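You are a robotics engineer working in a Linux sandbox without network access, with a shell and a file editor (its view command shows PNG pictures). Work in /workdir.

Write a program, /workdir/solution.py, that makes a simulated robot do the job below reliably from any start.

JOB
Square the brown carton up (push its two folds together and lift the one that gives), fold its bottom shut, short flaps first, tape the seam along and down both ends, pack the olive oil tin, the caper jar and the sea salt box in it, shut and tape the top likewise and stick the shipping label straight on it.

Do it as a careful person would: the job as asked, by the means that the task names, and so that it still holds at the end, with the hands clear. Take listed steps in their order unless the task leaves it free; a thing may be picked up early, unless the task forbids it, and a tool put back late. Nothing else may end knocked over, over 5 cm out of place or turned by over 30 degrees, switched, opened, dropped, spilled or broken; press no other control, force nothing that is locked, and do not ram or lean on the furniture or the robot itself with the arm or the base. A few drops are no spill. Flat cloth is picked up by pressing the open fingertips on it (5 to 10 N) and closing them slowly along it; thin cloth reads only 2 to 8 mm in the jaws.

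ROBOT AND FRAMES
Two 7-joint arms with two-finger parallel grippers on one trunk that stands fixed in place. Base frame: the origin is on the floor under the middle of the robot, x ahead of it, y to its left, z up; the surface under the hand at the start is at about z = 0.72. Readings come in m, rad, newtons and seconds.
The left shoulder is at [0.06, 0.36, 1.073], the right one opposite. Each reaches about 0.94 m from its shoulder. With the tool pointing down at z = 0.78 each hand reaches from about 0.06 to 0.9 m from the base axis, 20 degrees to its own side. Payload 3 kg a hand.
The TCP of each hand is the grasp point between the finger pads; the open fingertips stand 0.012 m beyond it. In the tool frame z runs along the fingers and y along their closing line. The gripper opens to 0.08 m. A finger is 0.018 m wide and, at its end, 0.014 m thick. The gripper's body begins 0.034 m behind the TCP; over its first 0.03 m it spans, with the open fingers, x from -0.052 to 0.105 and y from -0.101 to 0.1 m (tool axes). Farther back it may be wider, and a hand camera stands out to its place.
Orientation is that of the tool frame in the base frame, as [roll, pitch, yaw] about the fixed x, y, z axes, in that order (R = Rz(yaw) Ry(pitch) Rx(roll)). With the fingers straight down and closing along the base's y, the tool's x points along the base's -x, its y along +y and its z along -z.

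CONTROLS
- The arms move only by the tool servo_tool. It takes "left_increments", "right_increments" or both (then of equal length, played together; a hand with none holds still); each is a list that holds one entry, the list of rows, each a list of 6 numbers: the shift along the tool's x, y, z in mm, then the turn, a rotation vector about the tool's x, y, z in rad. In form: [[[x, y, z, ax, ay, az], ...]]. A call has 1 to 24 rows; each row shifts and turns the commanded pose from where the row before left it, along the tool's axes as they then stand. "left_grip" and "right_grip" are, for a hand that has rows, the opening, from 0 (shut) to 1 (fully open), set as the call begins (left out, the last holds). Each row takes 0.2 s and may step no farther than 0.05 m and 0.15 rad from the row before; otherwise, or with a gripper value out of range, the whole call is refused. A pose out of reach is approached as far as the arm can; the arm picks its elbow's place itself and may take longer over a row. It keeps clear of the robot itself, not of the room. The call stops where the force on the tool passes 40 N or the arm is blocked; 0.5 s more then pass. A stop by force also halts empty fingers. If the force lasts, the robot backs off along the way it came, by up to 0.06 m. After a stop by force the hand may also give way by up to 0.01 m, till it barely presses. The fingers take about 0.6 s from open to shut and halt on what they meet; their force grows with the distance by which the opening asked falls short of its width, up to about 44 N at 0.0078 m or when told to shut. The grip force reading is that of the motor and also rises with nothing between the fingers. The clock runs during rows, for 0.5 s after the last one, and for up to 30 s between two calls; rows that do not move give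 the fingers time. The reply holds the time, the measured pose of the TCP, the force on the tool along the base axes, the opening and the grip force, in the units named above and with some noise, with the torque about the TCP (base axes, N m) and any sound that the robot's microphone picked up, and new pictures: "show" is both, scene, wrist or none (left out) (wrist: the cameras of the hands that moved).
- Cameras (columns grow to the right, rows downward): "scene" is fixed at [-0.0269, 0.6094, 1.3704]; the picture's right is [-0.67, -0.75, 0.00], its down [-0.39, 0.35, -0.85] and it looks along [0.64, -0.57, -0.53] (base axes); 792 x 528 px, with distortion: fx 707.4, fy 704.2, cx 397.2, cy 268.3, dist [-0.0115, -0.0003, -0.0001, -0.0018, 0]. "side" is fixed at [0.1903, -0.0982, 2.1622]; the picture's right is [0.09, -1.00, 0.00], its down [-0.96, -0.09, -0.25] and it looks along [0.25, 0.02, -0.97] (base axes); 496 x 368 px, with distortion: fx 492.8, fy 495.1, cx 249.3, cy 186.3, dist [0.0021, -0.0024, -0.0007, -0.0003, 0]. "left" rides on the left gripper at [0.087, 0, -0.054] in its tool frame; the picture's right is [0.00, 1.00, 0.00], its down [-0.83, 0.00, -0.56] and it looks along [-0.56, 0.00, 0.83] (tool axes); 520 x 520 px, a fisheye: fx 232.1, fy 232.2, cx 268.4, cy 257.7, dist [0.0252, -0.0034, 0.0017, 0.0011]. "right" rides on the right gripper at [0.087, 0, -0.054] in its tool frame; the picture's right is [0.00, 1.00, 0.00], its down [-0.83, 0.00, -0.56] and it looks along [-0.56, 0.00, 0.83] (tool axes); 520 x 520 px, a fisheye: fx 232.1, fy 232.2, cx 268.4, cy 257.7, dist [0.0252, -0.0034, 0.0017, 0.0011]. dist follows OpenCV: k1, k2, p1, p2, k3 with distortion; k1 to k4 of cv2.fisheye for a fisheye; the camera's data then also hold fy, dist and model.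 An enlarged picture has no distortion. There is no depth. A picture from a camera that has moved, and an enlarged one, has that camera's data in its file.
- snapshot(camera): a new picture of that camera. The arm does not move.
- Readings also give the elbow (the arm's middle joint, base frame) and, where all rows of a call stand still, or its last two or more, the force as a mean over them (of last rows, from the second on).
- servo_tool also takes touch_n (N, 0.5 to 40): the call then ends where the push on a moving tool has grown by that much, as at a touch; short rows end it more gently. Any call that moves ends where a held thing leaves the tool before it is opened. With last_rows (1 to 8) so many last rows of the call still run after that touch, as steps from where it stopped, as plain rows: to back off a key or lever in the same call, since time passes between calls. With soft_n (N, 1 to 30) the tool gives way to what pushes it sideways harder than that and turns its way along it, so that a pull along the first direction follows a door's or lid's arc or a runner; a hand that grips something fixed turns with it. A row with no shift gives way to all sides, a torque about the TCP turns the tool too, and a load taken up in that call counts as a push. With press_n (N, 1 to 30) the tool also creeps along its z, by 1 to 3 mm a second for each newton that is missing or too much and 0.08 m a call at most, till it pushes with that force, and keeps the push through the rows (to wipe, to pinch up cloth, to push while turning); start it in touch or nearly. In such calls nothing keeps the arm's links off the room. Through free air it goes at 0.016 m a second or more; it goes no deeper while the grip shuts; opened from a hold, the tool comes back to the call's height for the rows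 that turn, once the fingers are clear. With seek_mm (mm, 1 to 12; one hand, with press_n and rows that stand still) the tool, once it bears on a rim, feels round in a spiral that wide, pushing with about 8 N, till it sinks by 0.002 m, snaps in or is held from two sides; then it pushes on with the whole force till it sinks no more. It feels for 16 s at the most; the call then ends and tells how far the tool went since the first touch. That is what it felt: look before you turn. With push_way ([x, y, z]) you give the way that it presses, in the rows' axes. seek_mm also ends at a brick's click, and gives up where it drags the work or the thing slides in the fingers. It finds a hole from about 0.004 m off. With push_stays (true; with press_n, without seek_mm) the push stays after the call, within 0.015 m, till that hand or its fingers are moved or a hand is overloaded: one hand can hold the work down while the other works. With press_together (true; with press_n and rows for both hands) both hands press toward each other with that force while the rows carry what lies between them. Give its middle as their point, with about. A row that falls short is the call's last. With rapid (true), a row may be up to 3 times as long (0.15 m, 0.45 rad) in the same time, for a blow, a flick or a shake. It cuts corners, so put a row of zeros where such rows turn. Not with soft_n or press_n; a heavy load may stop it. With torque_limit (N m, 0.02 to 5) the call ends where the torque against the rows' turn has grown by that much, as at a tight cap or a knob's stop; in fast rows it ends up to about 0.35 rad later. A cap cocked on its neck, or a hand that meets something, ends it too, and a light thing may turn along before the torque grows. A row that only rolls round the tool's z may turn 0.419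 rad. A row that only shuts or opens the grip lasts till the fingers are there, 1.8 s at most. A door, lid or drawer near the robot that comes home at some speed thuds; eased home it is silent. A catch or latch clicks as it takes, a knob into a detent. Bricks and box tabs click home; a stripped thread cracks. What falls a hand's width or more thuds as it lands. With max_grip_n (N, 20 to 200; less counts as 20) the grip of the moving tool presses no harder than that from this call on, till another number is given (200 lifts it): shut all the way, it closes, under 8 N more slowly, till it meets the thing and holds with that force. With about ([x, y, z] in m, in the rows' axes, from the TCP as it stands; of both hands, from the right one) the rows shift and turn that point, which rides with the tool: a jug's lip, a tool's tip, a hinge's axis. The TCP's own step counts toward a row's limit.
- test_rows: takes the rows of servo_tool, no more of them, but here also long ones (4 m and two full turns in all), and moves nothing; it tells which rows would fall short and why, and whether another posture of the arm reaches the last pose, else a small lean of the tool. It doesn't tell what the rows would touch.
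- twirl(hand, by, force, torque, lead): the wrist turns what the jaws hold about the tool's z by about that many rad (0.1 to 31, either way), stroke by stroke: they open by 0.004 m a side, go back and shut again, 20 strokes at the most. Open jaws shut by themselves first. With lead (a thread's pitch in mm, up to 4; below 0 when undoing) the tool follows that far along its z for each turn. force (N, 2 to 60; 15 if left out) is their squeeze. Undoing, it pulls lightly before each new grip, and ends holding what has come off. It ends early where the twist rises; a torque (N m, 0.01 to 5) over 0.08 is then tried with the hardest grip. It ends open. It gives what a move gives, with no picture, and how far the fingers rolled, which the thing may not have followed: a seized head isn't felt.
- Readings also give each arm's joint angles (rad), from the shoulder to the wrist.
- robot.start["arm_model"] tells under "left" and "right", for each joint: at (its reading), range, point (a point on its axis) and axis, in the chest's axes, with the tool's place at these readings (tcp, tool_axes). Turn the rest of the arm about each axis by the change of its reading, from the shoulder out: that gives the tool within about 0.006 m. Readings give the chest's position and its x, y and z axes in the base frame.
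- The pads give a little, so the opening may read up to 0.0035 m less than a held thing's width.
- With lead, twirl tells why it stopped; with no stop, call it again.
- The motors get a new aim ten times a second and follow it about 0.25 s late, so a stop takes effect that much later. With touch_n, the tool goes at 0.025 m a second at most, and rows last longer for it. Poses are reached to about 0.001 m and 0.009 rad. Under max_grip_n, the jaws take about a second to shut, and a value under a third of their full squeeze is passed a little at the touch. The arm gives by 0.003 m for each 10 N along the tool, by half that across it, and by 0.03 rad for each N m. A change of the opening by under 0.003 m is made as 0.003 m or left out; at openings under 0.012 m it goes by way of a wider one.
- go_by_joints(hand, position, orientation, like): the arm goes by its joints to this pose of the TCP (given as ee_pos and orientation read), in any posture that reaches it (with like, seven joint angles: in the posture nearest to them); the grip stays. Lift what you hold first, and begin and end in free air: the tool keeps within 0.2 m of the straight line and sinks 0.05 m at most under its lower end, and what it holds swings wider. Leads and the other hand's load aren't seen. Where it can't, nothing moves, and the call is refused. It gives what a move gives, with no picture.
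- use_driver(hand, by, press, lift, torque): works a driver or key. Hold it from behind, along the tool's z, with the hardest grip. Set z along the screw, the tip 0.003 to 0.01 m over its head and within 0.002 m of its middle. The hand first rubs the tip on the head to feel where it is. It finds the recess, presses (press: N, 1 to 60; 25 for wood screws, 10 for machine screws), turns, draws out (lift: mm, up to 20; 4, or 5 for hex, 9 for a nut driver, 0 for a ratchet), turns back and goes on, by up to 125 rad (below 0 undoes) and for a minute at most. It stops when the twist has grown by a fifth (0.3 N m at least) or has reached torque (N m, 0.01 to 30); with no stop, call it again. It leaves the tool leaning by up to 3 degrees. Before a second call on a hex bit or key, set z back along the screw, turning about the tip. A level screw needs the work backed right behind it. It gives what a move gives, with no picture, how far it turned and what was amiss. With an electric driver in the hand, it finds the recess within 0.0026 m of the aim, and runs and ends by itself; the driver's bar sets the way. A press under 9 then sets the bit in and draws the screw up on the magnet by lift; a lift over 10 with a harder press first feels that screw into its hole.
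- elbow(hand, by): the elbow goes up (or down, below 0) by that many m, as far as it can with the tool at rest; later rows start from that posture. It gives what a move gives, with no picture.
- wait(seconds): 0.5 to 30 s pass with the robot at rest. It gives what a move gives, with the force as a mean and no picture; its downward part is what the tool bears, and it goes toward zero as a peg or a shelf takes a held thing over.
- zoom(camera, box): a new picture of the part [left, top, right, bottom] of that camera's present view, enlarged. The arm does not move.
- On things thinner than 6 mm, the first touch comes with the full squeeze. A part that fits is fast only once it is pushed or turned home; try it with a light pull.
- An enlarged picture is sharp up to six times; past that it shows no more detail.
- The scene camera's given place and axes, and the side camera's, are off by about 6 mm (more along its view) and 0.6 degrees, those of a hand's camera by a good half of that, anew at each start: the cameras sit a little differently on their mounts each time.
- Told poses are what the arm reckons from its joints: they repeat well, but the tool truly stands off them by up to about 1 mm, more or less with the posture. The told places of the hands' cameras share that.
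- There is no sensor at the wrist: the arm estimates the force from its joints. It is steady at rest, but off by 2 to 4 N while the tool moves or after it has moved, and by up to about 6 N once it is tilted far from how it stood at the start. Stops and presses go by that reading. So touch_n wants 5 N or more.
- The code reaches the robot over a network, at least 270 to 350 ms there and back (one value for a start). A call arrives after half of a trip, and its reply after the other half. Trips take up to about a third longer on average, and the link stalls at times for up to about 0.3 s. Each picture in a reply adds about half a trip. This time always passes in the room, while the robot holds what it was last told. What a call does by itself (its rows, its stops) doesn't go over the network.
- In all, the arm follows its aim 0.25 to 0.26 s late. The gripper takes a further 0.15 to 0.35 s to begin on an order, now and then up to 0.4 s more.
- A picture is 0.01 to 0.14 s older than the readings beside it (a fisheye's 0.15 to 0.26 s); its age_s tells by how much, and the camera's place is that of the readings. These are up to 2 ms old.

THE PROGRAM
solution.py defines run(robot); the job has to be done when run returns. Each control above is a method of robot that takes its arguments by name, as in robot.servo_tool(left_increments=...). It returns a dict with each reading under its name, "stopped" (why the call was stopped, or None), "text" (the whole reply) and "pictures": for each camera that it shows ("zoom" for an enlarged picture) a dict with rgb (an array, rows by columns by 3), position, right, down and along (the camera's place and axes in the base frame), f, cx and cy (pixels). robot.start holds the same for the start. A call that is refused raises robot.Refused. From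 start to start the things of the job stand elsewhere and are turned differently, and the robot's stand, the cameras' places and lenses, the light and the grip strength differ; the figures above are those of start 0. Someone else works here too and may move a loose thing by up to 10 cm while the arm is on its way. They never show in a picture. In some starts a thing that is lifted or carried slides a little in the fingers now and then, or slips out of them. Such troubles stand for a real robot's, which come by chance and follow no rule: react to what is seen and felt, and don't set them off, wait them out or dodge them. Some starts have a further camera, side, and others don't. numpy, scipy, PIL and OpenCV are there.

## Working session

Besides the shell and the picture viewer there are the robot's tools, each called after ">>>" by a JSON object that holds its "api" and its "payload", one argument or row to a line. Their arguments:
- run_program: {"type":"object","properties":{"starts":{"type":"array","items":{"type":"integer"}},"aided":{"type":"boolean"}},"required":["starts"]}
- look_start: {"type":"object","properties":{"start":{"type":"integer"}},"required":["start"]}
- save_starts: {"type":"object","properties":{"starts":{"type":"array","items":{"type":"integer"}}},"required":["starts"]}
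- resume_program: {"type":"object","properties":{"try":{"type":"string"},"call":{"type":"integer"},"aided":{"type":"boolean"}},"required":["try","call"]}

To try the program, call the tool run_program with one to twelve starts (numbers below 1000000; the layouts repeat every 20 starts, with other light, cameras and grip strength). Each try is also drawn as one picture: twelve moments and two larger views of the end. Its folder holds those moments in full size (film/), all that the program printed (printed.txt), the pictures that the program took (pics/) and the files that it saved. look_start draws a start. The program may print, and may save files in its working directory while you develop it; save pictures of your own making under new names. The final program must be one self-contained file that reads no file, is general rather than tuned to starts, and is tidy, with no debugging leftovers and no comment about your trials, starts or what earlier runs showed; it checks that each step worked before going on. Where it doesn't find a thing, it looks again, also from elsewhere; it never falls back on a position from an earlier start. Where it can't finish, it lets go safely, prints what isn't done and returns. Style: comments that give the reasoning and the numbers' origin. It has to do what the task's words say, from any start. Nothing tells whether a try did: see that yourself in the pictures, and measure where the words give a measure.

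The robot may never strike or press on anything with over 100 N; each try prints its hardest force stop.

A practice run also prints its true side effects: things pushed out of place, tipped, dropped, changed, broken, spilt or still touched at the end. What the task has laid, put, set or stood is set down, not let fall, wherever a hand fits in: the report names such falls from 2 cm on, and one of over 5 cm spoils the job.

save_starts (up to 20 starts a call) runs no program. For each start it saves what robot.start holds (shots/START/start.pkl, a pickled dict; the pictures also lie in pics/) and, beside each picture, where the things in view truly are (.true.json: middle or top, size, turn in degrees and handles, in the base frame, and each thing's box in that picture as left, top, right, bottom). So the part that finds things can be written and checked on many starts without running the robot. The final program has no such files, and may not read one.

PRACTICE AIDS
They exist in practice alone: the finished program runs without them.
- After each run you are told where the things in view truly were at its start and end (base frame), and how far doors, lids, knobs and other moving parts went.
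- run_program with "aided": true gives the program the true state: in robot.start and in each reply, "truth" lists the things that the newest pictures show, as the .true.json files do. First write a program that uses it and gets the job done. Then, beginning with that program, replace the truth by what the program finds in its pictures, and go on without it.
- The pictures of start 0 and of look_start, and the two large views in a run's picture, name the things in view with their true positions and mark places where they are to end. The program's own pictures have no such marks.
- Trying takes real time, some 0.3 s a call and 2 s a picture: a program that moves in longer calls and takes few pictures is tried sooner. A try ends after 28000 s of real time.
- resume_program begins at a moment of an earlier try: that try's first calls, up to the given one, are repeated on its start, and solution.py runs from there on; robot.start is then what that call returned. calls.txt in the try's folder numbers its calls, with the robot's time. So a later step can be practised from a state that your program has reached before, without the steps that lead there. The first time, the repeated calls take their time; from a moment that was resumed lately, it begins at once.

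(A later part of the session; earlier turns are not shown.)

>>> {"api": "run_program", "payload": {
  "starts": [1,3,4,5,6,7,8,9,10,11,12,13],
  "aided": true
}}

```text
start 1: the program ran to its end; ended at 1056 s after 449 calls; force stops 0; side effects: none; picture: runs/070_start1/film.png
truly, at the start (base frame, m): brown carton middle [0.524, -0.131, 0.722], turned -102.0 degrees; olive oil tin middle [0.454, 0.08, 0.74], turned -110.0 degrees; brown carton inside top [0.481, -0.121, 0.793], turned -102.0 degrees; caper jar middle [0.764, 0.087, 0.753], turned 89.0 degrees; sea salt box middle [0.608, 0.108, 0.74], turned -26.0 degrees; shipping label middle [0.711, -0.043, 0.795], turned -76.0 degrees; green lid middle [0.513, 0.265, 0.732], turned -90.0 degrees; blue lid middle [0.598, 0.265, 0.732], turned -90.0 degrees; black lid middle [0.428, 0.265, 0.732], turned -90.0 degrees; brown carton back wall middle [0.495, -0.267, 0.731], turned to 178.0 degrees (shut 90.0, open 0.0); brown carton right wall middle [0.488, -0.302, 0.724], turned to 2.0 degrees (shut 90.0, open 0.0); brown carton back top flap middle [0.58, -0.285, 0.731], turned to 0.0 degrees (shut 90.0, open 0.0); oregano pot middle [0.513, 0.34, 0.743], turned -90.0 degrees; yellow stopper middle [0.683, 0.265, 0.733], turned -90.0 degrees; brown carton right top flap middle [0.569, -0.319, 0.724], turned to -0.0 degrees (shut 90.0, open 0.0); brown carton back bottom flap middle [0.411, -0.25, 0.731], turned to 0.0 degrees (shut 90.0, open 0.0)
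truly, at the end (base frame, m): brown carton middle [0.449, -0.199, 0.772], turned 16.0 degrees; olive oil tin middle [0.503, -0.254, 0.747], turned 17.0 degrees; brown carton inside top [0.469, -0.268, 0.728], turned 16.0 degrees; caper jar middle [0.403, -0.285, 0.753], turned 105.0 degrees; sea salt box middle [0.487, -0.26, 0.786], turned -164.0 degrees; shipping label middle [0.459, -0.233, 0.825], turned -74.0 degrees; brown carton back top flap middle [0.481, -0.302, 0.823], turned to 90.2 degrees (shut 90.0, open 0.0); brown carton front top flap middle [0.459, -0.233, 0.823], turned to 90.2 degrees (shut 90.0, open 0.0); brown carton right top flap middle [0.538, -0.248, 0.819], turned to 89.9 degrees (shut 90.0, open 0.0); brown carton left top flap middle [0.401, -0.287, 0.819], turned to 89.9 degrees (shut 90.0, open 0.0); brown carton back wall middle [0.491, -0.336, 0.772], turned to 90.9 degrees (shut 90.0, open 0.0); brown carton left wall middle [0.367, -0.298, 0.772], turned to 89.1 degrees (shut 90.0, open 0.0); brown carton right wall middle [0.572, -0.238, 0.772], turned to 89.1 degrees (shut 90.0, open 0.0); red tape gun middle [0.534, -0.456, 0.749], turned 11.0 degrees; brown carton back bottom flap middle [0.481, -0.302, 0.722], turned to 90.0 degrees (shut 90.0, open 0.0); brown carton front bottom flap middle [0.459, -0.233, 0.722], turned to 90.0 degrees (shut 90.0, open 0.0)
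truly, parts that move: brown carton back wall turns from 90 (shut) to 0 (open) degrees: 178 at the start, 81.3 to 178 on the way, 90.9 at the end; brown carton right wall turns from 90 (shut) to 0 (open) degrees: 2 at the start, 2 to 98.7 on the way, 89.1 at the end; brown carton back top flap turns from 90 (shut) to 0 (open) degrees: 0 at the start, -139.8 to 90.3 on the way, 90.2 at the end; brown carton right top flap turns from 90 (shut) to 0 (open) degrees: -0 at the start, -3.8 to 95.5 on the way, 89.9 at the end; brown carton back bottom flap turns from 90 (shut) to 0 (open) degrees: 0 at the start, -1.4 to 90.3 on the way, 90 at the end; brown carton left bottom flap turns from 90 (shut) to 0 (open) degrees: 0 at the start, 0 to 137.5 on the way, 89.7 at the end; brown carton front bottom flap turns from 90 (shut) to 0 (open) degrees: 0 at the start, 0 to 90.3 on the way, 90 at the end; brown carton left wall turns from 90 (shut) to 0 (open) degrees: 2 at the start, 2 to 98.7 on the way, 89.1 at the end

start 3: the program ran to its end; ended at 857 s after 378 calls; force stops 0; side effects: none; picture: runs/070_start3/film.png
truly, at the start (base frame, m): brown carton middle [0.481, -0.206, 0.722], turned -63.0 degrees; olive oil tin middle [0.469, 0.108, 0.74], turned 25.0 degrees; brown carton inside top [0.442, -0.226, 0.793], turned -63.0 degrees; caper jar middle [0.479, -0.016, 0.753], turned 133.0 degrees; sea salt box middle [0.794, 0.011, 0.74], turned -42.0 degrees; shipping label middle [0.729, -0.117, 0.795], turned -98.0 degrees; brown carton back bottom flap middle [0.468, -0.37, 0.731], turned to 0.0 degrees (shut 90.0, open 0.0); brown carton back wall middle [0.545, -0.33, 0.731], turned to 178.0 degrees (shut 90.0, open 0.0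); brown carton front bottom flap middle [0.405, -0.245, 0.722], turned to 0.0 degrees (shut 90.0, open 0.0); brown carton left bottom flap middle [0.392, -0.212, 0.728], turned to 0.0 degrees (shut 90.0, open 0.0); brown carton left wall middle [0.465, -0.174, 0.728], turned to 2.0 degrees (shut 90.0, open 0.0); brown carton back top flap middle [0.622, -0.291, 0.731], turned to 0.0 degrees (shut 90.0, open 0.0); yellow stopper middle [0.683, 0.215, 0.733], turned -90.0 degrees; oil cruet middle [0.683, 0.29, 0.767], turned -90.0 degrees; brown carton front top flap middle [0.558, -0.166, 0.722], turned to 0.0 degrees (shut 90.0, open 0.0); blue lid middle [0.598, 0.215, 0.732], turned -90.0 degrees
truly, at the end (base frame, m): brown carton middle [0.43, -0.159, 0.841], turned -143.0 degrees; olive oil tin middle [0.469, 0.108, 0.74], turned 25.0 degrees; brown carton inside top [0.474, -0.216, 0.886], turned -143.0 degrees; caper jar middle [0.568, 0.031, 0.753], turned 133.0 degrees; sea salt box middle [0.794, 0.011, 0.74], turned -42.0 degrees; shipping label middle [0.729, -0.117, 0.795], turned -98.0 degrees; brown carton right bottom flap middle [0.416, -0.261, 0.888], turned to 90.0 degrees (shut 90.0, open 0.0); brown carton left bottom flap middle [0.529, -0.174, 0.888], turned to 90.0 degrees (shut 90.0, open 0.0); brown carton back bottom flap middle [0.493, -0.247, 0.892], turned to 90.3 degrees (shut 90.0, open 0.0); brown carton front bottom flap middle [0.452, -0.188, 0.892], turned to 90.3 degrees (shut 90.0, open 0.0); brown carton right wall middle [0.388, -0.282, 0.841], turned to 88.5 degrees (shut 90.0, open 0.0); brown carton left wall middle [0.558, -0.153, 0.841], turned to 88.5 degrees (shut 90.0, open 0.0); brown carton back wall middle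 [0.515, -0.276, 0.841], turned to 91.5 degrees (shut 90.0, open 0.0); brown carton right top flap middle [0.387, -0.282, 0.759], turned to -0.0 degrees (shut 90.0, open 0.0); brown carton left top flap middle [0.558, -0.153, 0.759], turned to 0.0 degrees (shut 90.0, open 0.0); brown carton back top flap middle [0.514, -0.275, 0.755], turned to 1.4 degrees (shut 90.0, open 0.0)
truly, parts that move: brown carton back bottom flap turns from 90 (shut) to 0 (open) degrees: 0 at the start, -1.3 to 90.4 on the way, 90.3 at the end; brown carton back wall turns from 90 (shut) to 0 (open) degrees: 178 at the start, 82 to 178 on the way, 91.5 at the end; brown carton front bottom flap turns from 90 (shut) to 0 (open) degrees: 0 at the start, -0.5 to 90.3 on the way, 90.3 at the end; brown carton left bottom flap turns from 90 (shut) to 0 (open) degrees: 0 at the start, 0 to 147.1 on the way, 90 at the end; brown carton left wall turns from 90 (shut) to 0 (open) degrees: 2 at the start, 2 to 98 on the way, 88.5 at the end; brown carton back top flap turns from 90 (shut) to 0 (open) degrees: 0 at the start, -2 to 2.3 on the way, 1.4 at the end; brown carton front top flap turns from 90 (shut) to 0 (open) degrees: 0 at the start, -0.9 to 3.9 on the way, -0.1 at the end; brown carton left top flap turns from 90 (shut) to 0 (open) degrees: 0 at the start, 0 to 0 on the way, 0 at the end

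start 4: the program ran to its end; ended at 679 s after 324 calls; force stops 0; side effects: none; picture: runs/070_start4/film.png
truly, at the start (base frame, m): brown carton middle [0.552, -0.034, 0.722], turned -95.0 degrees; olive oil tin middle [0.421, 0.143, 0.74], turned -178.0 degrees; brown carton inside top [0.508, -0.03, 0.793], turned -95.0 degrees; caper jar middle [0.358, 0.236, 0.753], turned 135.0 degrees; sea salt box middle [0.583, 0.157, 0.74], turned -43.0 degrees; shipping label middle [0.704, 0.076, 0.795], turned -69.0 degrees; green lid middle [0.463, 0.365, 0.732], turned -90.0 degrees; blue lid middle [0.548, 0.365, 0.732], turned -90.0 degrees; black lid middle [0.378, 0.365, 0.732], turned -90.0 degrees; yellow stopper middle [0.633, 0.365, 0.733], turned -90.0 degrees; oregano pot middle [0.463, 0.44, 0.743], turned -90.0 degrees; salt pot middle [0.548, 0.44, 0.743], turned -90.0 degrees; brown carton back top flap middle [0.626, -0.181, 0.731], turned to 0.0 degrees (shut 90.0, open 0.0); oil cruet middle [0.633, 0.44, 0.767], turned -90.0 degrees; brown carton back wall middle [0.54, -0.173, 0.731], turned to 178.0 degrees (shut 90.0, open 0.0); pepper pot middle [0.378, 0.44, 0.743], turned -90.0 degrees
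truly, at the end (base frame, m): brown carton middle [0.406, -0.094, 0.841], turned -138.0 degrees; olive oil tin middle [0.421, 0.143, 0.74], turned -178.0 degrees; brown carton inside top [0.454, -0.147, 0.886], turned -138.0 degrees; caper jar middle [0.358, 0.236, 0.753], turned 135.0 degrees; sea salt box middle [0.583, 0.157, 0.74], turned -43.0 degrees; shipping label middle [0.704, 0.076, 0.795], turned -69.0 degrees; brown carton right bottom flap middle [0.401, -0.196, 0.888], turned to 90.0 degrees (shut 90.0, open 0.0); brown carton left bottom flap middle [0.505, -0.1, 0.888], turned to 90.0 degrees (shut 90.0, open 0.0); brown carton back bottom flap middle [0.476, -0.176, 0.892], turned to 90.3 degrees (shut 90.0, open 0.0); brown carton front bottom flap middle [0.43, -0.12, 0.892], turned to 90.3 degrees (shut 90.0, open 0.0); brown carton right wall middle [0.374, -0.22, 0.841], turned to 88.5 degrees (shut 90.0, open 0.0); brown carton left wall middle [0.533, -0.076, 0.841], turned to 88.5 degrees (shut 90.0, open 0.0); brown carton back wall middle [0.5, -0.202, 0.841], turned to 91.5 degrees (shut 90.0, open 0.0); brown carton right top flap middle [0.374, -0.22, 0.759], turned to -0.0 degrees (shut 90.0, open 0.0); brown carton left top flap middle [0.533, -0.076, 0.759], turned to 0.0 degrees (shut 90.0, open 0.0); brown carton back top flap middle [0.499, -0.202, 0.755], turned to 1.4 degrees (shut 90.0, open 0.0)
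truly, parts that move: brown carton back top flap turns from 90 (shut) to 0 (open) degrees: 0 at the start, -2 to 2.5 on the way, 1.4 at the end; brown carton back wall turns from 90 (shut) to 0 (open) degrees: 178 at the start, 81.2 to 178 on the way, 91.5 at the end; brown carton left bottom flap turns from 90 (shut) to 0 (open) degrees: 0 at the start, 0 to 140.7 on the way, 90 at the end; brown carton front bottom flap turns from 90 (shut) to 0 (open) degrees: 0 at the start, -0.2 to 90.3 on the way, 90.3 at the end; brown carton left wall turns from 90 (shut) to 0 (open) degrees: 2 at the start, 2 to 98.8 on the way, 88.5 at the end; brown carton back bottom flap turns from 90 (shut) to 0 (open) degrees: 0 at the start, -1.3 to 90.4 on the way, 90.3 at the end; brown carton left top flap turns from 90 (shut) to 0 (open) degrees: 0 at the start, 0 to 0 on the way, 0 at the end; brown carton front top flap turns from 90 (shut) to 0 (open) degrees: 0 at the start, 0 to 4.5 on the way, 0.3 at the end

start 5: the program ran to its end; ended at 1009 s after 441 calls; force stops 0; side effects: none; picture: runs/070_start5/film.png
truly, at the start (base frame, m): brown carton middle [0.518, -0.125, 0.722], turned -90.0 degrees; olive oil tin middle [0.422, 0.16, 0.74], turned -38.0 degrees; brown carton inside top [0.473, -0.125, 0.793], turned -90.0 degrees; caper jar middle [0.596, 0.136, 0.753], turned -19.0 degrees; sea salt box middle [0.755, 0.088, 0.74], turned -99.0 degrees; shipping label middle [0.743, -0.045, 0.795], turned -90.0 degrees; brown carton back top flap middle [0.604, -0.265, 0.731], turned to 0.0 degrees (shut 90.0, open 0.0); brown carton back wall middle [0.518, -0.265, 0.731], turned to 178.0 degrees (shut 90.0, open 0.0); brown carton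 front top flap middle [0.604, -0.125, 0.722], turned to 0.0 degrees (shut 90.0, open 0.0); green lid middle [0.513, 0.265, 0.732], turned -90.0 degrees; brown carton right top flap middle [0.6, -0.3, 0.724], turned to -0.0 degrees (shut 90.0, open 0.0); brown carton left top flap middle [0.6, -0.09, 0.728], turned to 0.0 degrees (shut 90.0, open 0.0); blue lid middle [0.598, 0.265, 0.732], turned -90.0 degrees; brown carton right wall middle [0.518, -0.3, 0.724], turned to 2.0 degrees (shut 90.0, open 0.0); brown carton left wall middle [0.518, -0.09, 0.728], turned to 2.0 degrees (shut 90.0, open 0.0); black lid middle [0.428, 0.265, 0.732], turned -90.0 degrees
truly, at the end (base frame, m): brown carton middle [0.469, -0.215, 0.772], turned 43.0 degrees; olive oil tin middle [0.539, -0.249, 0.747], turned -139.0 degrees; brown carton inside top [0.518, -0.268, 0.728], turned 43.0 degrees; caper jar middle [0.468, -0.313, 0.76], turned -52.0 degrees; sea salt box middle [0.523, -0.261, 0.786], turned -138.0 degrees; shipping label middle [0.498, -0.237, 0.825], turned -47.0 degrees; brown carton back top flap middle [0.544, -0.293, 0.823], turned to 90.2 degrees (shut 90.0, open 0.0); brown carton front top flap middle [0.493, -0.241, 0.823], turned to 90.2 degrees (shut 90.0, open 0.0); brown carton left top flap middle [0.466, -0.315, 0.819], turned to 89.9 degrees (shut 90.0, open 0.0); brown carton right top flap middle [0.571, -0.219, 0.819], turned to 89.9 degrees (shut 90.0, open 0.0); brown carton back wall middle [0.568, -0.319, 0.772], turned to 90.9 degrees (shut 90.0, open 0.0); brown carton left wall middle [0.44, -0.34, 0.772], turned to 89.1 degrees (shut 90.0, open 0.0); brown carton right wall middle [0.597, -0.195, 0.772], turned to 89.1 degrees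 (shut 90.0, open 0.0); red tape gun middle [0.554, -0.471, 0.749], turned 10.0 degrees; brown carton back bottom flap middle [0.544, -0.293, 0.722], turned to 90.0 degrees (shut 90.0, open 0.0); brown carton front bottom flap middle [0.493, -0.241, 0.722], turned to 90.0 degrees (shut 90.0, open 0.0)
truly, parts that move: brown carton back top flap turns from 90 (shut) to 0 (open) degrees: 0 at the start, -139.5 to 90.3 on the way, 90.2 at the end; brown carton back wall turns from 90 (shut) to 0 (open) degrees: 178 at the start, 80.8 to 178 on the way, 90.9 at the end; brown carton front top flap turns from 90 (shut) to 0 (open) degrees: 0 at the start, -143.6 to 90.3 on the way, 90.2 at the end; brown carton right top flap turns from 90 (shut) to 0 (open) degrees: -0 at the start, -3.9 to 96.2 on the way, 89.9 at the end; brown carton left top flap turns from 90 (shut) to 0 (open) degrees: 0 at the start, -1.1 to 106.5 on the way, 89.9 at the end; brown carton right wall turns from 90 (shut) to 0 (open) degrees: 2 at the start, 2 to 99.2 on the way, 89.1 at the end; brown carton left wall turns from 90 (shut) to 0 (open) degrees: 2 at the start, 2 to 99.2 on the way, 89.1 at the end; brown carton left bottom flap turns from 90 (shut) to 0 (open) degrees: 0 at the start, 0 to 136.9 on the way, 89.7 at the end

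start 6: the program ran to its end; ended at 1114 s after 463 calls; force stops 0; side effects: none; picture: runs/070_start6/film.png
truly, at the start (base frame, m): brown carton middle [0.476, -0.036, 0.722], turned -91.0 degrees; olive oil tin middle [0.474, 0.214, 0.74], turned -140.0 degrees; brown carton inside top [0.431, -0.035, 0.793], turned -91.0 degrees; caper jar middle [0.593, 0.118, 0.753], turned 103.0 degrees; sea salt box middle [0.72, 0.187, 0.74], turned 168.0 degrees; shipping label middle [0.716, -0.039, 0.795], turned -111.0 degrees; brown carton back top flap middle [0.561, -0.177, 0.731], turned to 0.0 degrees (shut 90.0, open 0.0); brown carton right top flap middle [0.556, -0.212, 0.724], turned to -0.0 degrees (shut 90.0, open 0.0); red tape gun middle [0.54, -0.366, 0.749], turned 9.0 degrees; green lid middle [0.513, 0.365, 0.732], turned -90.0 degrees; brown carton back wall middle [0.474, -0.176, 0.731], turned to 178.0 degrees (shut 90.0, open 0.0); blue lid middle [0.598, 0.365, 0.732], turned -90.0 degrees; label feeder middle [0.74, -0.048, 0.757], turned -111.0 degrees; black lid middle [0.428, 0.365, 0.732], turned -90.0 degrees; oregano pot middle [0.513, 0.44, 0.743], turned -90.0 degrees; brown carton right wall middle [0.474, -0.211, 0.724], turned to 2.0 degrees (shut 90.0, open 0.0)
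truly, at the end (base frame, m): brown carton middle [0.451, -0.136, 0.772], turned 30.0 degrees; olive oil tin middle [0.508, -0.182, 0.746], turned -151.0 degrees; brown carton inside top [0.486, -0.198, 0.728], turned 30.0 degrees; caper jar middle [0.427, -0.231, 0.76], turned 68.0 degrees; sea salt box middle [0.492, -0.192, 0.786], turned -152.0 degrees; shipping label middle [0.469, -0.167, 0.825], turned -60.0 degrees; brown carton back top flap middle [0.506, -0.229, 0.823], turned to 90.2 degrees (shut 90.0, open 0.0); brown carton front top flap middle [0.468, -0.167, 0.823], turned to 90.2 degrees (shut 90.0, open 0.0); brown carton right top flap middle [0.549, -0.163, 0.819], turned to 89.9 degrees (shut 90.0, open 0.0); brown carton left top flap middle [0.425, -0.233, 0.819], turned to 89.9 degrees (shut 90.0, open 0.0); brown carton back wall middle [0.524, -0.26, 0.772], turned to 90.8 degrees (shut 90.0, open 0.0); red tape gun middle [0.541, -0.362, 0.749], turned 11.0 degrees; brown carton right wall middle [0.58, -0.145, 0.772], turned to 89.2 degrees (shut 90.0, open 0.0); brown carton left wall middle [0.394, -0.251, 0.772], turned to 89.2 degrees (shut 90.0, open 0.0); brown carton back bottom flap middle [0.506, -0.229, 0.722], turned to 90.0 degrees (shut 90.0, open 0.0); brown carton front bottom flap middle [0.468, -0.167, 0.722], turned to 90.0 degrees (shut 90.0, open 0.0)
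truly, parts that move: brown carton back top flap turns from 90 (shut) to 0 (open) degrees: 0 at the start, -140.2 to 90.3 on the way, 90.2 at the end; brown carton right top flap turns from 90 (shut) to 0 (open) degrees: -0 at the start, -4.1 to 95.6 on the way, 89.9 at the end; brown carton back wall turns from 90 (shut) to 0 (open) degrees: 178 at the start, 80.9 to 178 on the way, 90.8 at the end; brown carton right wall turns from 90 (shut) to 0 (open) degrees: 2 at the start, 2 to 99.1 on the way, 89.2 at the end; brown carton left bottom flap turns from 90 (shut) to 0 (open) degrees: 0 at the start, 0 to 144.7 on the way, 89.7 at the end; brown carton front bottom flap turns from 90 (shut) to 0 (open) degrees: 0 at the start, -0.1 to 90.4 on the way, 90 at the end; brown carton left wall turns from 90 (shut) to 0 (open) degrees: 2 at the start, 2 to 99.1 on the way, 89.2 at the end; brown carton left top flap turns from 90 (shut) to 0 (open) degrees: 0 at the start, -0.7 to 105.4 on the way, 89.9 at the end

start 7: the program ran to its end; ended at 814 s after 363 calls; force stops 0; side effects: none; picture: runs/070_start7/film.png
truly, at the start (base frame, m): brown carton middle [0.423, -0.159, 0.722], turned -95.0 degrees; olive oil tin middle [0.4, 0.052, 0.74], turned -157.0 degrees; brown carton inside top [0.378, -0.156, 0.793], turned -95.0 degrees; caper jar middle [0.593, -0.019, 0.753], turned -117.0 degrees; sea salt box middle [0.637, 0.078, 0.74], turned -107.0 degrees; shipping label middle [0.715, -0.052, 0.795], turned -113.0 degrees; red tape gun middle [0.491, -0.521, 0.749], turned 9.0 degrees; brown carton right top flap middle [0.491, -0.34, 0.724], turned to -0.0 degrees (shut 90.0, open 0.0); brown carton back top flap middle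 [0.498, -0.306, 0.731], turned to 0.0 degrees (shut 90.0, open 0.0); brown carton right wall middle [0.409, -0.334, 0.724], turned to 2.0 degrees (shut 90.0, open 0.0); brown carton back wall middle [0.412, -0.299, 0.731], turned to 178.0 degrees (shut 90.0, open 0.0); blue lid middle [0.548, 0.215, 0.732], turned -90.0 degrees; oil cruet middle [0.633, 0.29, 0.767], turned -90.0 degrees; salt pot middle [0.548, 0.29, 0.743], turned -90.0 degrees; green lid middle [0.463, 0.215, 0.732], turned -90.0 degrees; yellow stopper middle [0.633, 0.215, 0.733], turned -90.0 degrees
truly, at the end (base frame, m): brown carton middle [0.469, -0.231, 0.772], turned 30.0 degrees; olive oil tin middle [0.528, -0.281, 0.746], turned -152.0 degrees; brown carton inside top [0.504, -0.294, 0.728], turned 30.0 degrees; caper jar middle [0.443, -0.325, 0.76], turned 152.0 degrees; sea salt box middle [0.512, -0.291, 0.786], turned 30.0 degrees; shipping label middle [0.715, -0.052, 0.795], turned -113.0 degrees; brown carton right top flap middle [0.599, -0.24, 0.855], turned to -1.5 degrees (shut 90.0, open 0.0); brown carton front top flap middle [0.467, -0.229, 0.859], turned to -3.7 degrees (shut 90.0, open 0.0); brown carton back top flap middle [0.543, -0.355, 0.859], turned to -1.2 degrees (shut 90.0, open 0.0); brown carton left top flap middle [0.44, -0.329, 0.836], turned to 62.2 degrees (shut 90.0, open 0.0); brown carton right wall middle [0.599, -0.24, 0.772], turned to 88.5 degrees (shut 90.0, open 0.0); brown carton back wall middle [0.542, -0.355, 0.772], turned to 91.5 degrees (shut 90.0, open 0.0); brown carton right bottom flap middle [0.568, -0.259, 0.725], turned to 89.7 degrees (shut 90.0, open 0.0); red tape gun middle [0.492, -0.518, 0.749], turned 10.0 degrees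; brown carton left wall middle [0.413, -0.346, 0.772], turned to 88.5 degrees (shut 90.0, open 0.0); brown carton front bottom flap middle [0.486, -0.262, 0.722], turned to 90.0 degrees (shut 90.0, open 0.0)
truly, parts that move: brown carton right top flap turns from 90 (shut) to 0 (open) degrees: -0 at the start, -4 to 1.3 on the way, -1.5 at the end; brown carton back top flap turns from 90 (shut) to 0 (open) degrees: 0 at the start, -139.7 to 24.2 on the way, -1.2 at the end; brown carton right wall turns from 90 (shut) to 0 (open) degrees: 2 at the start, 2 to 98.8 on the way, 88.5 at the end; brown carton back wall turns from 90 (shut) to 0 (open) degrees: 178 at the start, 81.2 to 178 on the way, 91.5 at the end; brown carton left bottom flap turns from 90 (shut) to 0 (open) degrees: 0 at the start, 0 to 139.5 on the way, 89.7 at the end; brown carton front bottom flap turns from 90 (shut) to 0 (open) degrees: 0 at the start, -0.3 to 90.4 on the way, 90 at the end; brown carton left wall turns from 90 (shut) to 0 (open) degrees: 2 at the start, 2 to 98.8 on the way, 88.5 at the end; brown carton back bottom flap turns from 90 (shut) to 0 (open) degrees: 0 at the start, -1.3 to 90.3 on the way, 90 at the end

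start 8: the program ran to its end; ended at 92 s after 64 calls; force stops 0; side effects: none; picture: runs/070_start8/film.png
truly, at the start (base frame, m): brown carton middle [0.481, -0.05, 0.722], turned -98.0 degrees; olive oil tin middle [0.334, 0.145, 0.74], turned -129.0 degrees; brown carton inside top [0.437, -0.044, 0.793], turned -98.0 degrees; caper jar middle [0.472, 0.142, 0.753], turned -36.0 degrees; sea salt box middle [0.615, 0.115, 0.74], turned 12.0 degrees; shipping label middle [0.656, -0.008, 0.795], turned -108.0 degrees; oil cruet middle [0.583, 0.34, 0.767], turned -90.0 degrees; yellow stopper middle [0.583, 0.265, 0.733], turned -90.0 degrees; salt pot middle [0.498, 0.34, 0.743], turned -90.0 degrees; blue lid middle [0.498, 0.265, 0.732], turned -90.0 degrees; oregano pot middle [0.413, 0.34, 0.743], turned -90.0 degrees; brown carton back wall middle [0.461, -0.188, 0.731], turned to 178.0 degrees (shut 90.0, open 0.0); green lid middle [0.413, 0.265, 0.732], turned -90.0 degrees; brown carton back top flap middle [0.547, -0.2, 0.731], turned to 0.0 degrees (shut 90.0, open 0.0); tray leaflet middle [0.807, 0.43, 0.853], turned -90.0 degrees; brown carton right wall middle [0.456, -0.223, 0.724], turned to 2.0 degrees (shut 90.0, open 0.0)
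truly, at the end (base frame, m): olive oil tin middle [0.334, 0.145, 0.74], turned -129.0 degrees; brown carton inside top [0.373, -0.089, 0.793], turned -116.0 degrees; caper jar middle [0.472, 0.142, 0.753], turned -36.0 degrees; sea salt box middle [0.615, 0.115, 0.74], turned 12.0 degrees; shipping label middle [0.656, -0.008, 0.795], turned -108.0 degrees; brown carton right wall middle [0.336, -0.266, 0.724], turned to 2.0 degrees (shut 90.0, open 0.0); brown carton back wall middle [0.351, -0.234, 0.731], turned to 178.0 degrees (shut 90.0, open 0.0); brown carton right bottom flap middle [0.262, -0.229, 0.724], turned to -0.1 degrees (shut 90.0, open 0.0); brown carton right top flap middle [0.41, -0.302, 0.724], turned to -0.0 degrees (shut 90.0, open 0.0); brown carton back top flap middle [0.429, -0.272, 0.731], turned to 0.0 degrees (shut 90.0, open 0.0); brown carton back bottom flap middle [0.274, -0.196, 0.73], turned to 0.5 degrees (shut 90.0, open 0.0); red tape gun middle [0.467, -0.407, 0.749], turned 31.0 degrees; brown carton front bottom flap middle [0.336, -0.071, 0.722], turned to 0.0 degrees (shut 90.0, open 0.0); brown carton front top flap middle [0.491, -0.147, 0.722], turned to 0.0 degrees (shut 90.0, open 0.0); brown carton left wall middle [0.429, -0.077, 0.728], turned to 2.0 degrees (shut 90.0, open 0.0); brown carton left bottom flap middle [0.355, -0.041, 0.728], turned to 0.1 degrees (shut 90.0, open 0.0)
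truly, parts that move: brown carton back wall turns from 90 (shut) to 0 (open) degrees: 178 at the start, 178 to 178 on the way, 178 at the end; brown carton back top flap turns from 90 (shut) to 0 (open) degrees: 0 at the start, 0 to 0 on the way, 0 at the end; brown carton right wall turns from 90 (shut) to 0 (open) degrees: 2 at the start, 2 to 2 on the way, 2 at the end; brown carton left bottom flap turns from 90 (shut) to 0 (open) degrees: 0 at the start, 0 to 0.1 on the way, 0.1 at the end; brown carton front bottom flap turns from 90 (shut) to 0 (open) degrees: 0 at the start, 0 to 0 on the way, 0 at the end; brown carton left wall turns from 90 (shut) to 0 (open) degrees: 2 at the start, 2 to 2 on the way, 2 at the end; brown carton back bottom flap turns from 90 (shut) to 0 (open) degrees: 0 at the start, 0 to 0.5 on the way, 0.5 at the end; brown carton left top flap turns from 90 (shut) to 0 (open) degrees: 0 at the start, 0 to 0 on the way, 0 at the end

start 9: the program ran to its end; ended at 235 s after 142 calls; force stops 0; side effects: none; picture: runs/070_start9/film.png
truly, at the start (base frame, m): brown carton middle [0.468, -0.225, 0.722], turned -90.0 degrees; olive oil tin middle [0.466, 0.073, 0.74], turned -24.0 degrees; brown carton inside top [0.423, -0.225, 0.793], turned -90.0 degrees; caper jar middle [0.403, -0.058, 0.753], turned 127.0 degrees; sea salt box middle [0.663, 0.035, 0.74], turned 92.0 degrees; shipping label middle [0.693, -0.145, 0.795], turned -90.0 degrees; brown carton back top flap middle [0.554, -0.365, 0.731], turned to 0.0 degrees (shut 90.0, open 0.0); brown carton right top flap middle [0.55, -0.4, 0.724], turned to -0.0 degrees (shut 90.0, open 0.0); brown carton back wall middle [0.468, -0.365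, 0.731], turned to 178.0 degrees (shut 90.0, open 0.0); yellow stopper middle [0.633, 0.165, 0.733], turned -90.0 degrees; brown carton right wall middle [0.468, -0.4, 0.724], turned to 2.0 degrees (shut 90.0, open 0.0); oil cruet middle [0.633, 0.24, 0.767], turned -90.0 degrees; blue lid middle [0.548, 0.165, 0.732], turned -90.0 degrees; red tape gun middle [0.502, -0.576, 0.749], turned 10.0 degrees; label feeder middle [0.719, -0.145, 0.757], turned -90.0 degrees; brown carton back bottom flap middle [0.382, -0.365, 0.731], turned to 0.0 degrees (shut 90.0, open 0.0)
truly, at the end (base frame, m): brown carton middle [0.432, -0.291, 0.722], turned -113.0 degrees; olive oil tin middle [0.466, 0.073, 0.74], turned -24.0 degrees; brown carton inside top [0.391, -0.273, 0.793], turned -113.0 degrees; caper jar middle [0.376, -0.034, 0.753], turned 127.0 degrees; sea salt box middle [0.663, 0.035, 0.74], turned 92.0 degrees; shipping label middle [0.693, -0.145, 0.795], turned -90.0 degrees; brown carton back bottom flap middle [0.322, -0.328, 0.842], turned to 0.3 degrees (shut 90.0, open 0.0); brown carton back wall middle [0.401, -0.362, 0.842], turned to 123.6 degrees (shut 90.0, open 0.0); brown carton left bottom flap middle [0.383, -0.196, 0.783], turned to 0.1 degrees (shut 90.0, open 0.0); brown carton right bottom flap middle [0.299, -0.392, 0.781], turned to -0.0 degrees (shut 90.0, open 0.0); brown carton back top flap middle [0.481, -0.396, 0.842], turned to 0.0 degrees (shut 90.0, open 0.0); brown carton left wall middle [0.458, -0.228, 0.783], turned to 56.4 degrees (shut 90.0, open 0.0); red tape gun middle [0.502, -0.576, 0.749], turned 10.0 degrees; brown carton right wall middle [0.375, -0.424, 0.781], turned to 56.4 degrees (shut 90.0, open 0.0);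 brown carton right top flap middle [0.451, -0.457, 0.781], turned to -0.0 degrees (shut 90.0, open 0.0); brown carton front bottom flap middle [0.352, -0.257, 0.722], turned to 0.0 degrees (shut 90.0, open 0.0)
truly, parts that move: brown carton back top flap turns from 90 (shut) to 0 (open) degrees: 0 at the start, 0 to 0 on the way, 0 at the end; brown carton right top flap turns from 90 (shut) to 0 (open) degrees: -0 at the start, -0 to -0 on the way, -0 at the end; brown carton back wall turns from 90 (shut) to 0 (open) degrees: 178 at the start, 81.2 to 178 on the way, 123.6 at the end; brown carton right wall turns from 90 (shut) to 0 (open) degrees: 2 at the start, 2 to 98.8 on the way, 56.4 at the end; brown carton back bottom flap turns from 90 (shut) to 0 (open) degrees: 0 at the start, 0 to 0.3 on the way, 0.3 at the end; brown carton left bottom flap turns from 90 (shut) to 0 (open) degrees: 0 at the start, 0 to 0.1 on the way, 0.1 at the end; brown carton front bottom flap turns from 90 (shut) to 0 (open) degrees: 0 at the start, 0 to 0 on the way, 0 at the end; brown carton left wall turns from 90 (shut) to 0 (open) degrees: 2 at the start, 2 to 98.8 on the way, 56.4 at the end

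start 10: the program ran to its end; ended at 182 s after 85 calls; force stops 0; side effects: none; picture: runs/070_start10/film.png
truly, at the start (base frame, m): brown carton middle [0.37, -0.022, 0.722], turned -97.0 degrees; olive oil tin middle [0.323, 0.198, 0.74], turned -58.0 degrees; brown carton inside top [0.325, -0.017, 0.793], turned -97.0 degrees; caper jar middle [0.515, 0.251, 0.753], turned 34.0 degrees; sea salt box middle [0.532, 0.127, 0.74], turned 140.0 degrees; shipping label middle [0.607, -0.014, 0.795], turned -85.0 degrees; yellow stopper middle [0.583, 0.365, 0.733], turned -90.0 degrees; oil cruet middle [0.583, 0.44, 0.767], turned -90.0 degrees; blue lid middle [0.498, 0.365, 0.732], turned -90.0 degrees; salt pot middle [0.498, 0.44, 0.743], turned -90.0 degrees; green lid middle [0.413, 0.365, 0.732], turned -90.0 degrees; oregano pot middle [0.413, 0.44, 0.743], turned -90.0 degrees; tray leaflet middle [0.807, 0.53, 0.853], turned -90.0 degrees; brown carton back top flap middle [0.438, -0.172, 0.731], turned to 0.0 degrees (shut 90.0, open 0.0); label feeder middle [0.633, -0.012, 0.757], turned -85.0 degrees; brown carton right top flap middle [0.43, -0.206, 0.724], turned to -0.0 degrees (shut 90.0, open 0.0)
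truly, at the end (base frame, m): brown carton middle [0.399, -0.023, 0.722], turned -109.0 degrees; olive oil tin middle [0.323, 0.198, 0.74], turned -58.0 degrees; brown carton inside top [0.357, -0.008, 0.793], turned -109.0 degrees; caper jar middle [0.515, 0.251, 0.753], turned 34.0 degrees; sea salt box middle [0.532, 0.127, 0.74], turned 140.0 degrees; shipping label middle [0.607, -0.014, 0.795], turned -85.0 degrees; brown carton left wall middle [0.41, 0.011, 0.728], turned to 2.0 degrees (shut 90.0, open 0.0); brown carton right wall middle [0.342, -0.188, 0.724], turned to 2.0 degrees (shut 90.0, open 0.0); brown carton back wall middle [0.354, -0.155, 0.731], turned to 178.0 degrees (shut 90.0, open 0.0); red tape gun middle [0.44, -0.367, 0.749], turned 13.0 degrees; brown carton left top flap middle [0.488, -0.016, 0.728], turned to 0.0 degrees (shut 90.0, open 0.0); brown carton left bottom flap middle [0.332, 0.037, 0.728], turned to 0.0 degrees (shut 90.0, open 0.0); brown carton right top flap middle [0.42, -0.215, 0.724], turned to -0.0 degrees (shut 90.0, open 0.0); brown carton right bottom flap middle [0.264, -0.162, 0.724], turned to -0.0 degrees (shut 90.0, open 0.0); brown carton back top flap middle [0.435, -0.183, 0.731], turned to 0.0 degrees (shut 90.0, open 0.0); brown carton back bottom flap middle [0.272, -0.127, 0.731], turned to 0.0 degrees (shut 90.0, open 0.0)
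truly, parts that move: brown carton back top flap turns from 90 (shut) to 0 (open) degrees: 0 at the start, 0 to 0 on the way, 0 at the end; brown carton right top flap turns from 90 (shut) to 0 (open) degrees: -0 at the start, -0 to -0 on the way, -0 at the end; brown carton left bottom flap turns from 90 (shut) to 0 (open) degrees: 0 at the start, 0 to 0 on the way, 0 at the end; brown carton front bottom flap turns from 90 (shut) to 0 (open) degrees: 0 at the start, 0 to 0 on the way, 0 at the end; brown carton left wall turns from 90 (shut) to 0 (open) degrees: 2 at the start, 2 to 2 on the way, 2 at the end; brown carton back bottom flap turns from 90 (shut) to 0 (open) degrees: 0 at the start, 0 to 0 on the way, 0 at the end; brown carton left top flap turns from 90 (shut) to 0 (open) degrees: 0 at the start, 0 to 0 on the way, 0 at the end; brown carton back wall turns from 90 (shut) to 0 (open) degrees: 178 at the start, 178 to 178 on the way, 178 at the end

start 11: the program ran to its end; ended at 185 s after 118 calls; force stops 0; side effects: none; picture: runs/070_start11/film.png
truly, at the start (base frame, m): brown carton middle [0.539, -0.195, 0.722], turned -81.0 degrees; olive oil tin middle [0.415, 0.056, 0.74], turned 41.0 degrees; brown carton inside top [0.494, -0.202, 0.793], turned -81.0 degrees; caper jar middle [0.682, 0.094, 0.753], turned -97.0 degrees; sea salt box middle [0.558, 0.041, 0.74], turned -124.0 degrees; shipping label middle [0.715, -0.05, 0.795], turned -101.0 degrees; brown carton back wall middle [0.56, -0.334, 0.731], turned to 178.0 degrees (shut 90.0, open 0.0); brown carton right wall middle [0.565, -0.369, 0.724], turned to 2.0 degrees (shut 90.0, open 0.0); red tape gun middle [0.553, -0.511, 0.749], turned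 8.0 degrees; brown carton right bottom flap middle [0.484, -0.381, 0.724], turned to -0.0 degrees (shut 90.0, open 0.0); brown carton back bottom flap middle [0.474, -0.347, 0.731], turned to 0.0 degrees (shut 90.0, open 0.0); brown carton right top flap middle [0.647, -0.356, 0.724], turned to -0.0 degrees (shut 90.0, open 0.0); brown carton back top flap middle [0.645, -0.321, 0.731], turned to 0.0 degrees (shut 90.0, open 0.0); blue lid middle [0.548, 0.215, 0.732], turned -90.0 degrees; green lid middle [0.463, 0.215, 0.732], turned -90.0 degrees; salt pot middle [0.548, 0.29, 0.743], turned -90.0 degrees
truly, at the end (base frame, m): brown carton middle [0.402, -0.265, 0.722], turned -103.0 degrees; olive oil tin middle [0.415, 0.056, 0.74], turned 41.0 degrees; brown carton inside top [0.359, -0.255, 0.793], turned -103.0 degrees; caper jar middle [0.682, 0.094, 0.753], turned -97.0 degrees; sea salt box middle [0.558, 0.041, 0.74], turned -124.0 degrees; shipping label middle [0.715, -0.05, 0.795], turned -101.0 degrees; brown carton back bottom flap middle [0.301, -0.32, 0.842], turned to 0.3 degrees (shut 90.0, open 0.0); brown carton back wall middle [0.385, -0.34, 0.842], turned to 123.4 degrees (shut 90.0, open 0.0); brown carton left bottom flap middle [0.338, -0.18, 0.783], turned to 0.2 degrees (shut 90.0, open 0.0); brown carton right bottom flap middle [0.289, -0.387, 0.781], turned to -0.0 degrees (shut 90.0, open 0.0); brown carton back top flap middle [0.469, -0.359, 0.842], turned to 0.0 degrees (shut 90.0, open 0.0); brown carton left wall middle [0.418, -0.199, 0.783], turned to 56.6 degrees (shut 90.0, open 0.0); brown carton right wall middle [0.369, -0.406, 0.781], turned to 56.6 degrees (shut 90.0, open 0.0); brown carton front bottom flap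 middle [0.318, -0.245, 0.722], turned to 0.0 degrees (shut 90.0, open 0.0); brown carton right top flap middle [0.45, -0.425, 0.781], turned to 0.0 degrees (shut 90.0, open 0.0); brown carton left top flap middle [0.498, -0.217, 0.783], turned to 0.0 degrees (shut 90.0, open 0.0)
truly, parts that move: brown carton back wall turns from 90 (shut) to 0 (open) degrees: 178 at the start, 81.3 to 178 on the way, 123.4 at the end; brown carton right wall turns from 90 (shut) to 0 (open) degrees: 2 at the start, 2 to 98.7 on the way, 56.6 at the end; brown carton right bottom flap turns from 90 (shut) to 0 (open) degrees: -0 at the start, -0 to -0 on the way, -0 at the end; brown carton back bottom flap turns from 90 (shut) to 0 (open) degrees: 0 at the start, 0 to 0.3 on the way, 0.3 at the end; brown carton right top flap turns from 90 (shut) to 0 (open) degrees: -0 at the start, -0 to -0 on the way, 0 at the end; brown carton back top flap turns from 90 (shut) to 0 (open) degrees: 0 at the start, 0 to 0 on the way, 0 at the end; brown carton left bottom flap turns from 90 (shut) to 0 (open) degrees: 0 at the start, 0 to 0.4 on the way, 0.2 at the end; brown carton left wall turns from 90 (shut) to 0 (open) degrees: 2 at the start, 2 to 98.7 on the way, 56.6 at the end

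start 12: the program ran to its end; ended at 62 s after 50 calls; force stops 0; side effects: none; picture: runs/070_start12/film.png
truly, at the start (base frame, m): brown carton middle [0.407, -0.107, 0.722], turned -105.0 degrees; olive oil tin middle [0.447, 0.099, 0.74], turned -6.0 degrees; brown carton inside top [0.364, -0.096, 0.793], turned -105.0 degrees; caper jar middle [0.635, 0.132, 0.753], turned -163.0 degrees; sea salt box middle [0.415, 0.229, 0.74], turned 17.0 degrees; shipping label middle [0.612, 0.018, 0.795], turned -97.0 degrees; brown carton left top flap middle [0.496, -0.095, 0.728], turned to 0.0 degrees (shut 90.0, open 0.0); brown carton front top flap middle [0.491, -0.13, 0.722], turned to 0.0 degrees (shut 90.0, open 0.0); oil cruet middle [0.583, 0.39, 0.767], turned -90.0 degrees; yellow stopper middle [0.583, 0.315, 0.733], turned -90.0 degrees; blue lid middle [0.498, 0.315, 0.732], turned -90.0 degrees; brown carton back top flap middle [0.454, -0.265, 0.731], turned to 0.0 degrees (shut 90.0, open 0.0); salt pot middle [0.498, 0.39, 0.743], turned -90.0 degrees; brown carton left wall middle [0.417, -0.073, 0.728], turned to 2.0 degrees (shut 90.0, open 0.0); label feeder middle [0.638, 0.015, 0.757], turned -97.0 degrees; green lid middle [0.413, 0.315, 0.732], turned -90.0 degrees
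truly, at the end (base frame, m): brown carton middle [0.41, -0.151, 0.722], turned -117.0 degrees; olive oil tin middle [0.447, 0.099, 0.74], turned -6.0 degrees; brown carton inside top [0.37, -0.131, 0.793], turned -117.0 degrees; caper jar middle [0.635, 0.132, 0.753], turned -163.0 degrees; sea salt box middle [0.415, 0.229, 0.74], turned 17.0 degrees; shipping label middle [0.612, 0.018, 0.795], turned -97.0 degrees; brown carton right wall middle [0.33, -0.307, 0.724], turned to 2.0 degrees (shut 90.0, open 0.0); brown carton back wall middle [0.346, -0.275, 0.731], turned to 178.0 degrees (shut 90.0, open 0.0); brown carton right bottom flap middle [0.257, -0.269, 0.724], turned to -0.0 degrees (shut 90.0, open 0.0); brown carton right top flap middle [0.403, -0.344, 0.724], turned to -0.0 degrees (shut 90.0, open 0.0); brown carton back bottom flap middle [0.269, -0.236, 0.731], turned to 0.0 degrees (shut 90.0, open 0.0); brown carton back top flap middle [0.423, -0.315, 0.731], turned to 0.0 degrees (shut 90.0, open 0.0); brown carton front bottom flap middle [0.333, -0.112, 0.722], turned to 0.0 degrees (shut 90.0, open 0.0); brown carton front top flap middle [0.487, -0.19, 0.722], turned to 0.0 degrees (shut 90.0, open 0.0); brown carton left wall middle [0.426, -0.12, 0.728], turned to 2.0 degrees (shut 90.0, open 0.0); red tape gun middle [0.52, -0.404, 0.749], turned 13.0 degrees
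truly, parts that move: brown carton left top flap turns from 90 (shut) to 0 (open) degrees: 0 at the start, 0 to 0.1 on the way, 0.1 at the end; brown carton front top flap turns from 90 (shut) to 0 (open) degrees: 0 at the start, 0 to 0 on the way, 0 at the end; brown carton back top flap turns from 90 (shut) to 0 (open) degrees: 0 at the start, 0 to 0 on the way, 0 at the end; brown carton left wall turns from 90 (shut) to 0 (open) degrees: 2 at the start, 2 to 2 on the way, 2 at the end; brown carton left bottom flap turns from 90 (shut) to 0 (open) degrees: 0 at the start, 0 to 0 on the way, 0 at the end; brown carton front bottom flap turns from 90 (shut) to 0 (open) degrees: 0 at the start, 0 to 0 on the way, 0 at the end; brown carton back bottom flap turns from 90 (shut) to 0 (open) degrees: 0 at the start, 0 to 0 on the way, 0 at the end; brown carton back wall turns from 90 (shut) to 0 (open) degrees: 178 at the start, 178 to 178 on the way, 178 at the end

start 13: the program ran to its end; ended at 1299 s after 562 calls; force stops 0; side effects: none; picture: runs/070_start13/film.png
truly, at the start (base frame, m): brown carton middle [0.468, -0.088, 0.722], turned -77.0 degrees; olive oil tin middle [0.428, 0.14, 0.74], turned 78.0 degrees; brown carton inside top [0.424, -0.098, 0.793], turned -77.0 degrees; caper jar middle [0.62, 0.172, 0.753], turned -176.0 degrees; sea salt box middle [0.518, 0.117, 0.74], turned -82.0 degrees; shipping label middle [0.705, -0.035, 0.795], turned -78.0 degrees; brown carton back top flap middle [0.584, -0.204, 0.731], turned to 0.0 degrees (shut 90.0, open 0.0); brown carton back wall middle [0.5, -0.224, 0.731], turned to 178.0 degrees (shut 90.0, open 0.0); red tape gun middle [0.591, -0.417, 0.749], turned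 11.0 degrees; blue lid middle [0.598, 0.315, 0.732], turned -90.0 degrees; yellow stopper middle [0.683, 0.315, 0.733], turned -90.0 degrees; label feeder middle [0.731, -0.029, 0.757], turned -78.0 degrees; brown carton front top flap middle [0.552, -0.068, 0.722], turned to 0.0 degrees (shut 90.0, open 0.0); green lid middle [0.513, 0.315, 0.732], turned -90.0 degrees; oil cruet middle [0.683, 0.39, 0.767], turned -90.0 degrees; salt pot middle [0.598, 0.39, 0.743], turned -90.0 degrees
truly, at the end (base frame, m): brown carton middle [0.466, -0.224, 0.772], turned 33.0 degrees; olive oil tin middle [0.528, -0.269, 0.746], turned -147.0 degrees; brown carton inside top [0.506, -0.284, 0.728], turned 33.0 degrees; sea salt box middle [0.511, -0.278, 0.786], turned -146.0 degrees; shipping label middle [0.488, -0.255, 0.825], turned -57.0 degrees; brown carton back top flap middle [0.528, -0.313, 0.823], turned to 90.2 degrees (shut 90.0, open 0.0); brown carton front top flap middle [0.486, -0.254, 0.823], turned to 90.2 degrees (shut 90.0, open 0.0); brown carton right top flap middle [0.566, -0.245, 0.819], turned to 89.9 degrees (shut 90.0, open 0.0); brown carton left top flap middle [0.447, -0.322, 0.819], turned to 89.9 degrees (shut 90.0, open 0.0); brown carton back wall middle [0.547, -0.343, 0.772], turned to 91.1 degrees (shut 90.0, open 0.0); red tape gun middle [0.597, -0.403, 0.749], turned 15.0 degrees; brown carton right wall middle [0.596, -0.225, 0.772], turned to 88.9 degrees (shut 90.0, open 0.0); brown carton left wall middle [0.418, -0.343, 0.772], turned to 88.9 degrees (shut 90.0, open 0.0); brown carton back bottom flap middle [0.528, -0.313, 0.722], turned to 90.0 degrees (shut 90.0, open 0.0); brown carton front bottom flap middle [0.486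, -0.254, 0.722], turned to 90.0 degrees (shut 90.0, open 0.0); brown carton left bottom flap middle [0.447, -0.322, 0.725], turned to 89.7 degrees (shut 90.0, open 0.0)
truly, parts that move: brown carton back top flap turns from 90 (shut) to 0 (open) degrees: 0 at the start, -139.9 to 90.3 on the way, 90.2 at the end; brown carton back wall turns from 90 (shut) to 0 (open) degrees: 178 at the start, 81.5 to 178 on the way, 91.1 at the end; brown carton front top flap turns from 90 (shut) to 0 (open) degrees: 0 at the start, -145 to 90.3 on the way, 90.2 at the end; brown carton left top flap turns from 90 (shut) to 0 (open) degrees: 0 at the start, -1 to 106.3 on the way, 89.9 at the end; brown carton left bottom flap turns from 90 (shut) to 0 (open) degrees: 0 at the start, 0 to 143.5 on the way, 89.7 at the end; brown carton left wall turns from 90 (shut) to 0 (open) degrees: 2 at the start, 2 to 98.5 on the way, 88.9 at the end; brown carton front bottom flap turns from 90 (shut) to 0 (open) degrees: 0 at the start, -0.5 to 90.3 on the way, 90 at the end; brown carton back bottom flap turns from 90 (shut) to 0 (open) degrees: 0 at the start, -1.3 to 90.3 on the way, 90 at the end
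```

```bash
cd /workdir/dev; ./G 70 8 9 10 11 12 7 | cut -c1-230
```

```text
== 070_start7
[1] #8
  #30 FORCE left (6,25,5)
  #30 FORCE right (-7,-26,2)
[5] #85
  gun lifted handle (-13.4,-0.2,-0.1) centre (87.6,16.7,-0.3) ff31 o21.9
  gun after handle (-12.4,0.7,-0.8) centre (87.6,16.7,-0.3) ff32 o22.2
  tape (1.000,0.068,0.066) v147l
[9] #203
  #224 moved olive oil tin (400,52,740)->(529,-281,747) yaw-152.0 tilt3
[10] #225
  #246 moved caper jar (593,-19,753)->(443,-325,760) yaw152.0 tilt0
[11] #247
  #270 moved sea salt box (637,78,740)->(512,-291,786) yaw30.0 tilt3
[13] #284
  #292 servo left hand out of reach, approached as far as the arm can: row 7 (row 7: the arm is stretched; short by 0.012 m and 0.052 rad)
folding the short top flaps: a pose was out of reach
  TROUBLE1 #292 fold_top_short:1863 go:357 move:346
FAILED #360 Trouble('folding the short top flaps failed 4 times')
run:2208 do:1392
== 070_start8
[1] #8
  #32 servo right hand out of reach, approached as far as the arm can: row 1 (row 1: joint 4 at its end (1 is at the shoulder); short by 0.005 m and 0.0 rad)
squaring the carton: a pose was out of reach
  TROUBLE1 #32 square:1671 slide_flat:1665 see_carton:1471 views_round:1431 rise:371 move:346
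  TROUBLE2 #41 find_carton:1482 views_round:1431 rise:371 move:346
FAILED #61 Trouble('squaring the carton failed 4 times')
run:2208 do:1392
== 070_start9
[1] #8
  #30 moved caper jar (403,-58,753)->(376,-34,753) yaw127.0 tilt0
[2] #75
turning its bottom up: the arm cannot turn the carton from where it is
  TROUBLE1 #81 upend:1741 tip_over:1719
FAILED #139 Trouble('turning its bottom up failed 4 times')
run:2208 do:1392
== 070_start10
[1] #8
  #23 servo right hand out of reach, approached as far as the arm can: row 10 (row 10: joint 4 at its end (1 is at the shoulder); short by 0.006 m and 0.017 rad)
squaring the carton: a pose was out of reach
  TROUBLE1 #23 square:1679 hover:1507 go:357 move:346
FAILED #82 Trouble('squaring the carton failed 4 times')
run:2208 do:1392
== 070_start11
[1] #8
  #44 FORCE left (2,26,7)
  #44 FORCE right (-5,-26,-0)
[2] #55
turning its bottom up: the arm cannot turn the carton from where it is
  TROUBLE1 #61 upend:1741 tip_over:1719
FAILED #115 Trouble('turning its bottom up failed 4 times')
run:2208 do:1392
== 070_start12
[1] #8
  #18 servo right hand out of reach, approached as far as the arm can: row 1 (row 1: the arm would meet the robot's body; short by 0.013 m and 0.0 rad)
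squaring the carton: a pose was out of reach
  TROUBLE1 #18 square:1671 slide_flat:1665 see_carton:1471 views_round:1431 rise:371 move:346
  #23 servo right hand out of reach, approached as far as the arm can: row 1 (row 1: joint 4 at its end (1 is at the shoulder); short by 0.009 m and 0.0 rad)
  TROUBLE2 #27 find_carton:1482 views_round:1431 rise:371 move:346
FAILED #47 Trouble('squaring the carton failed 4 times')
run:2208 do:1392
```

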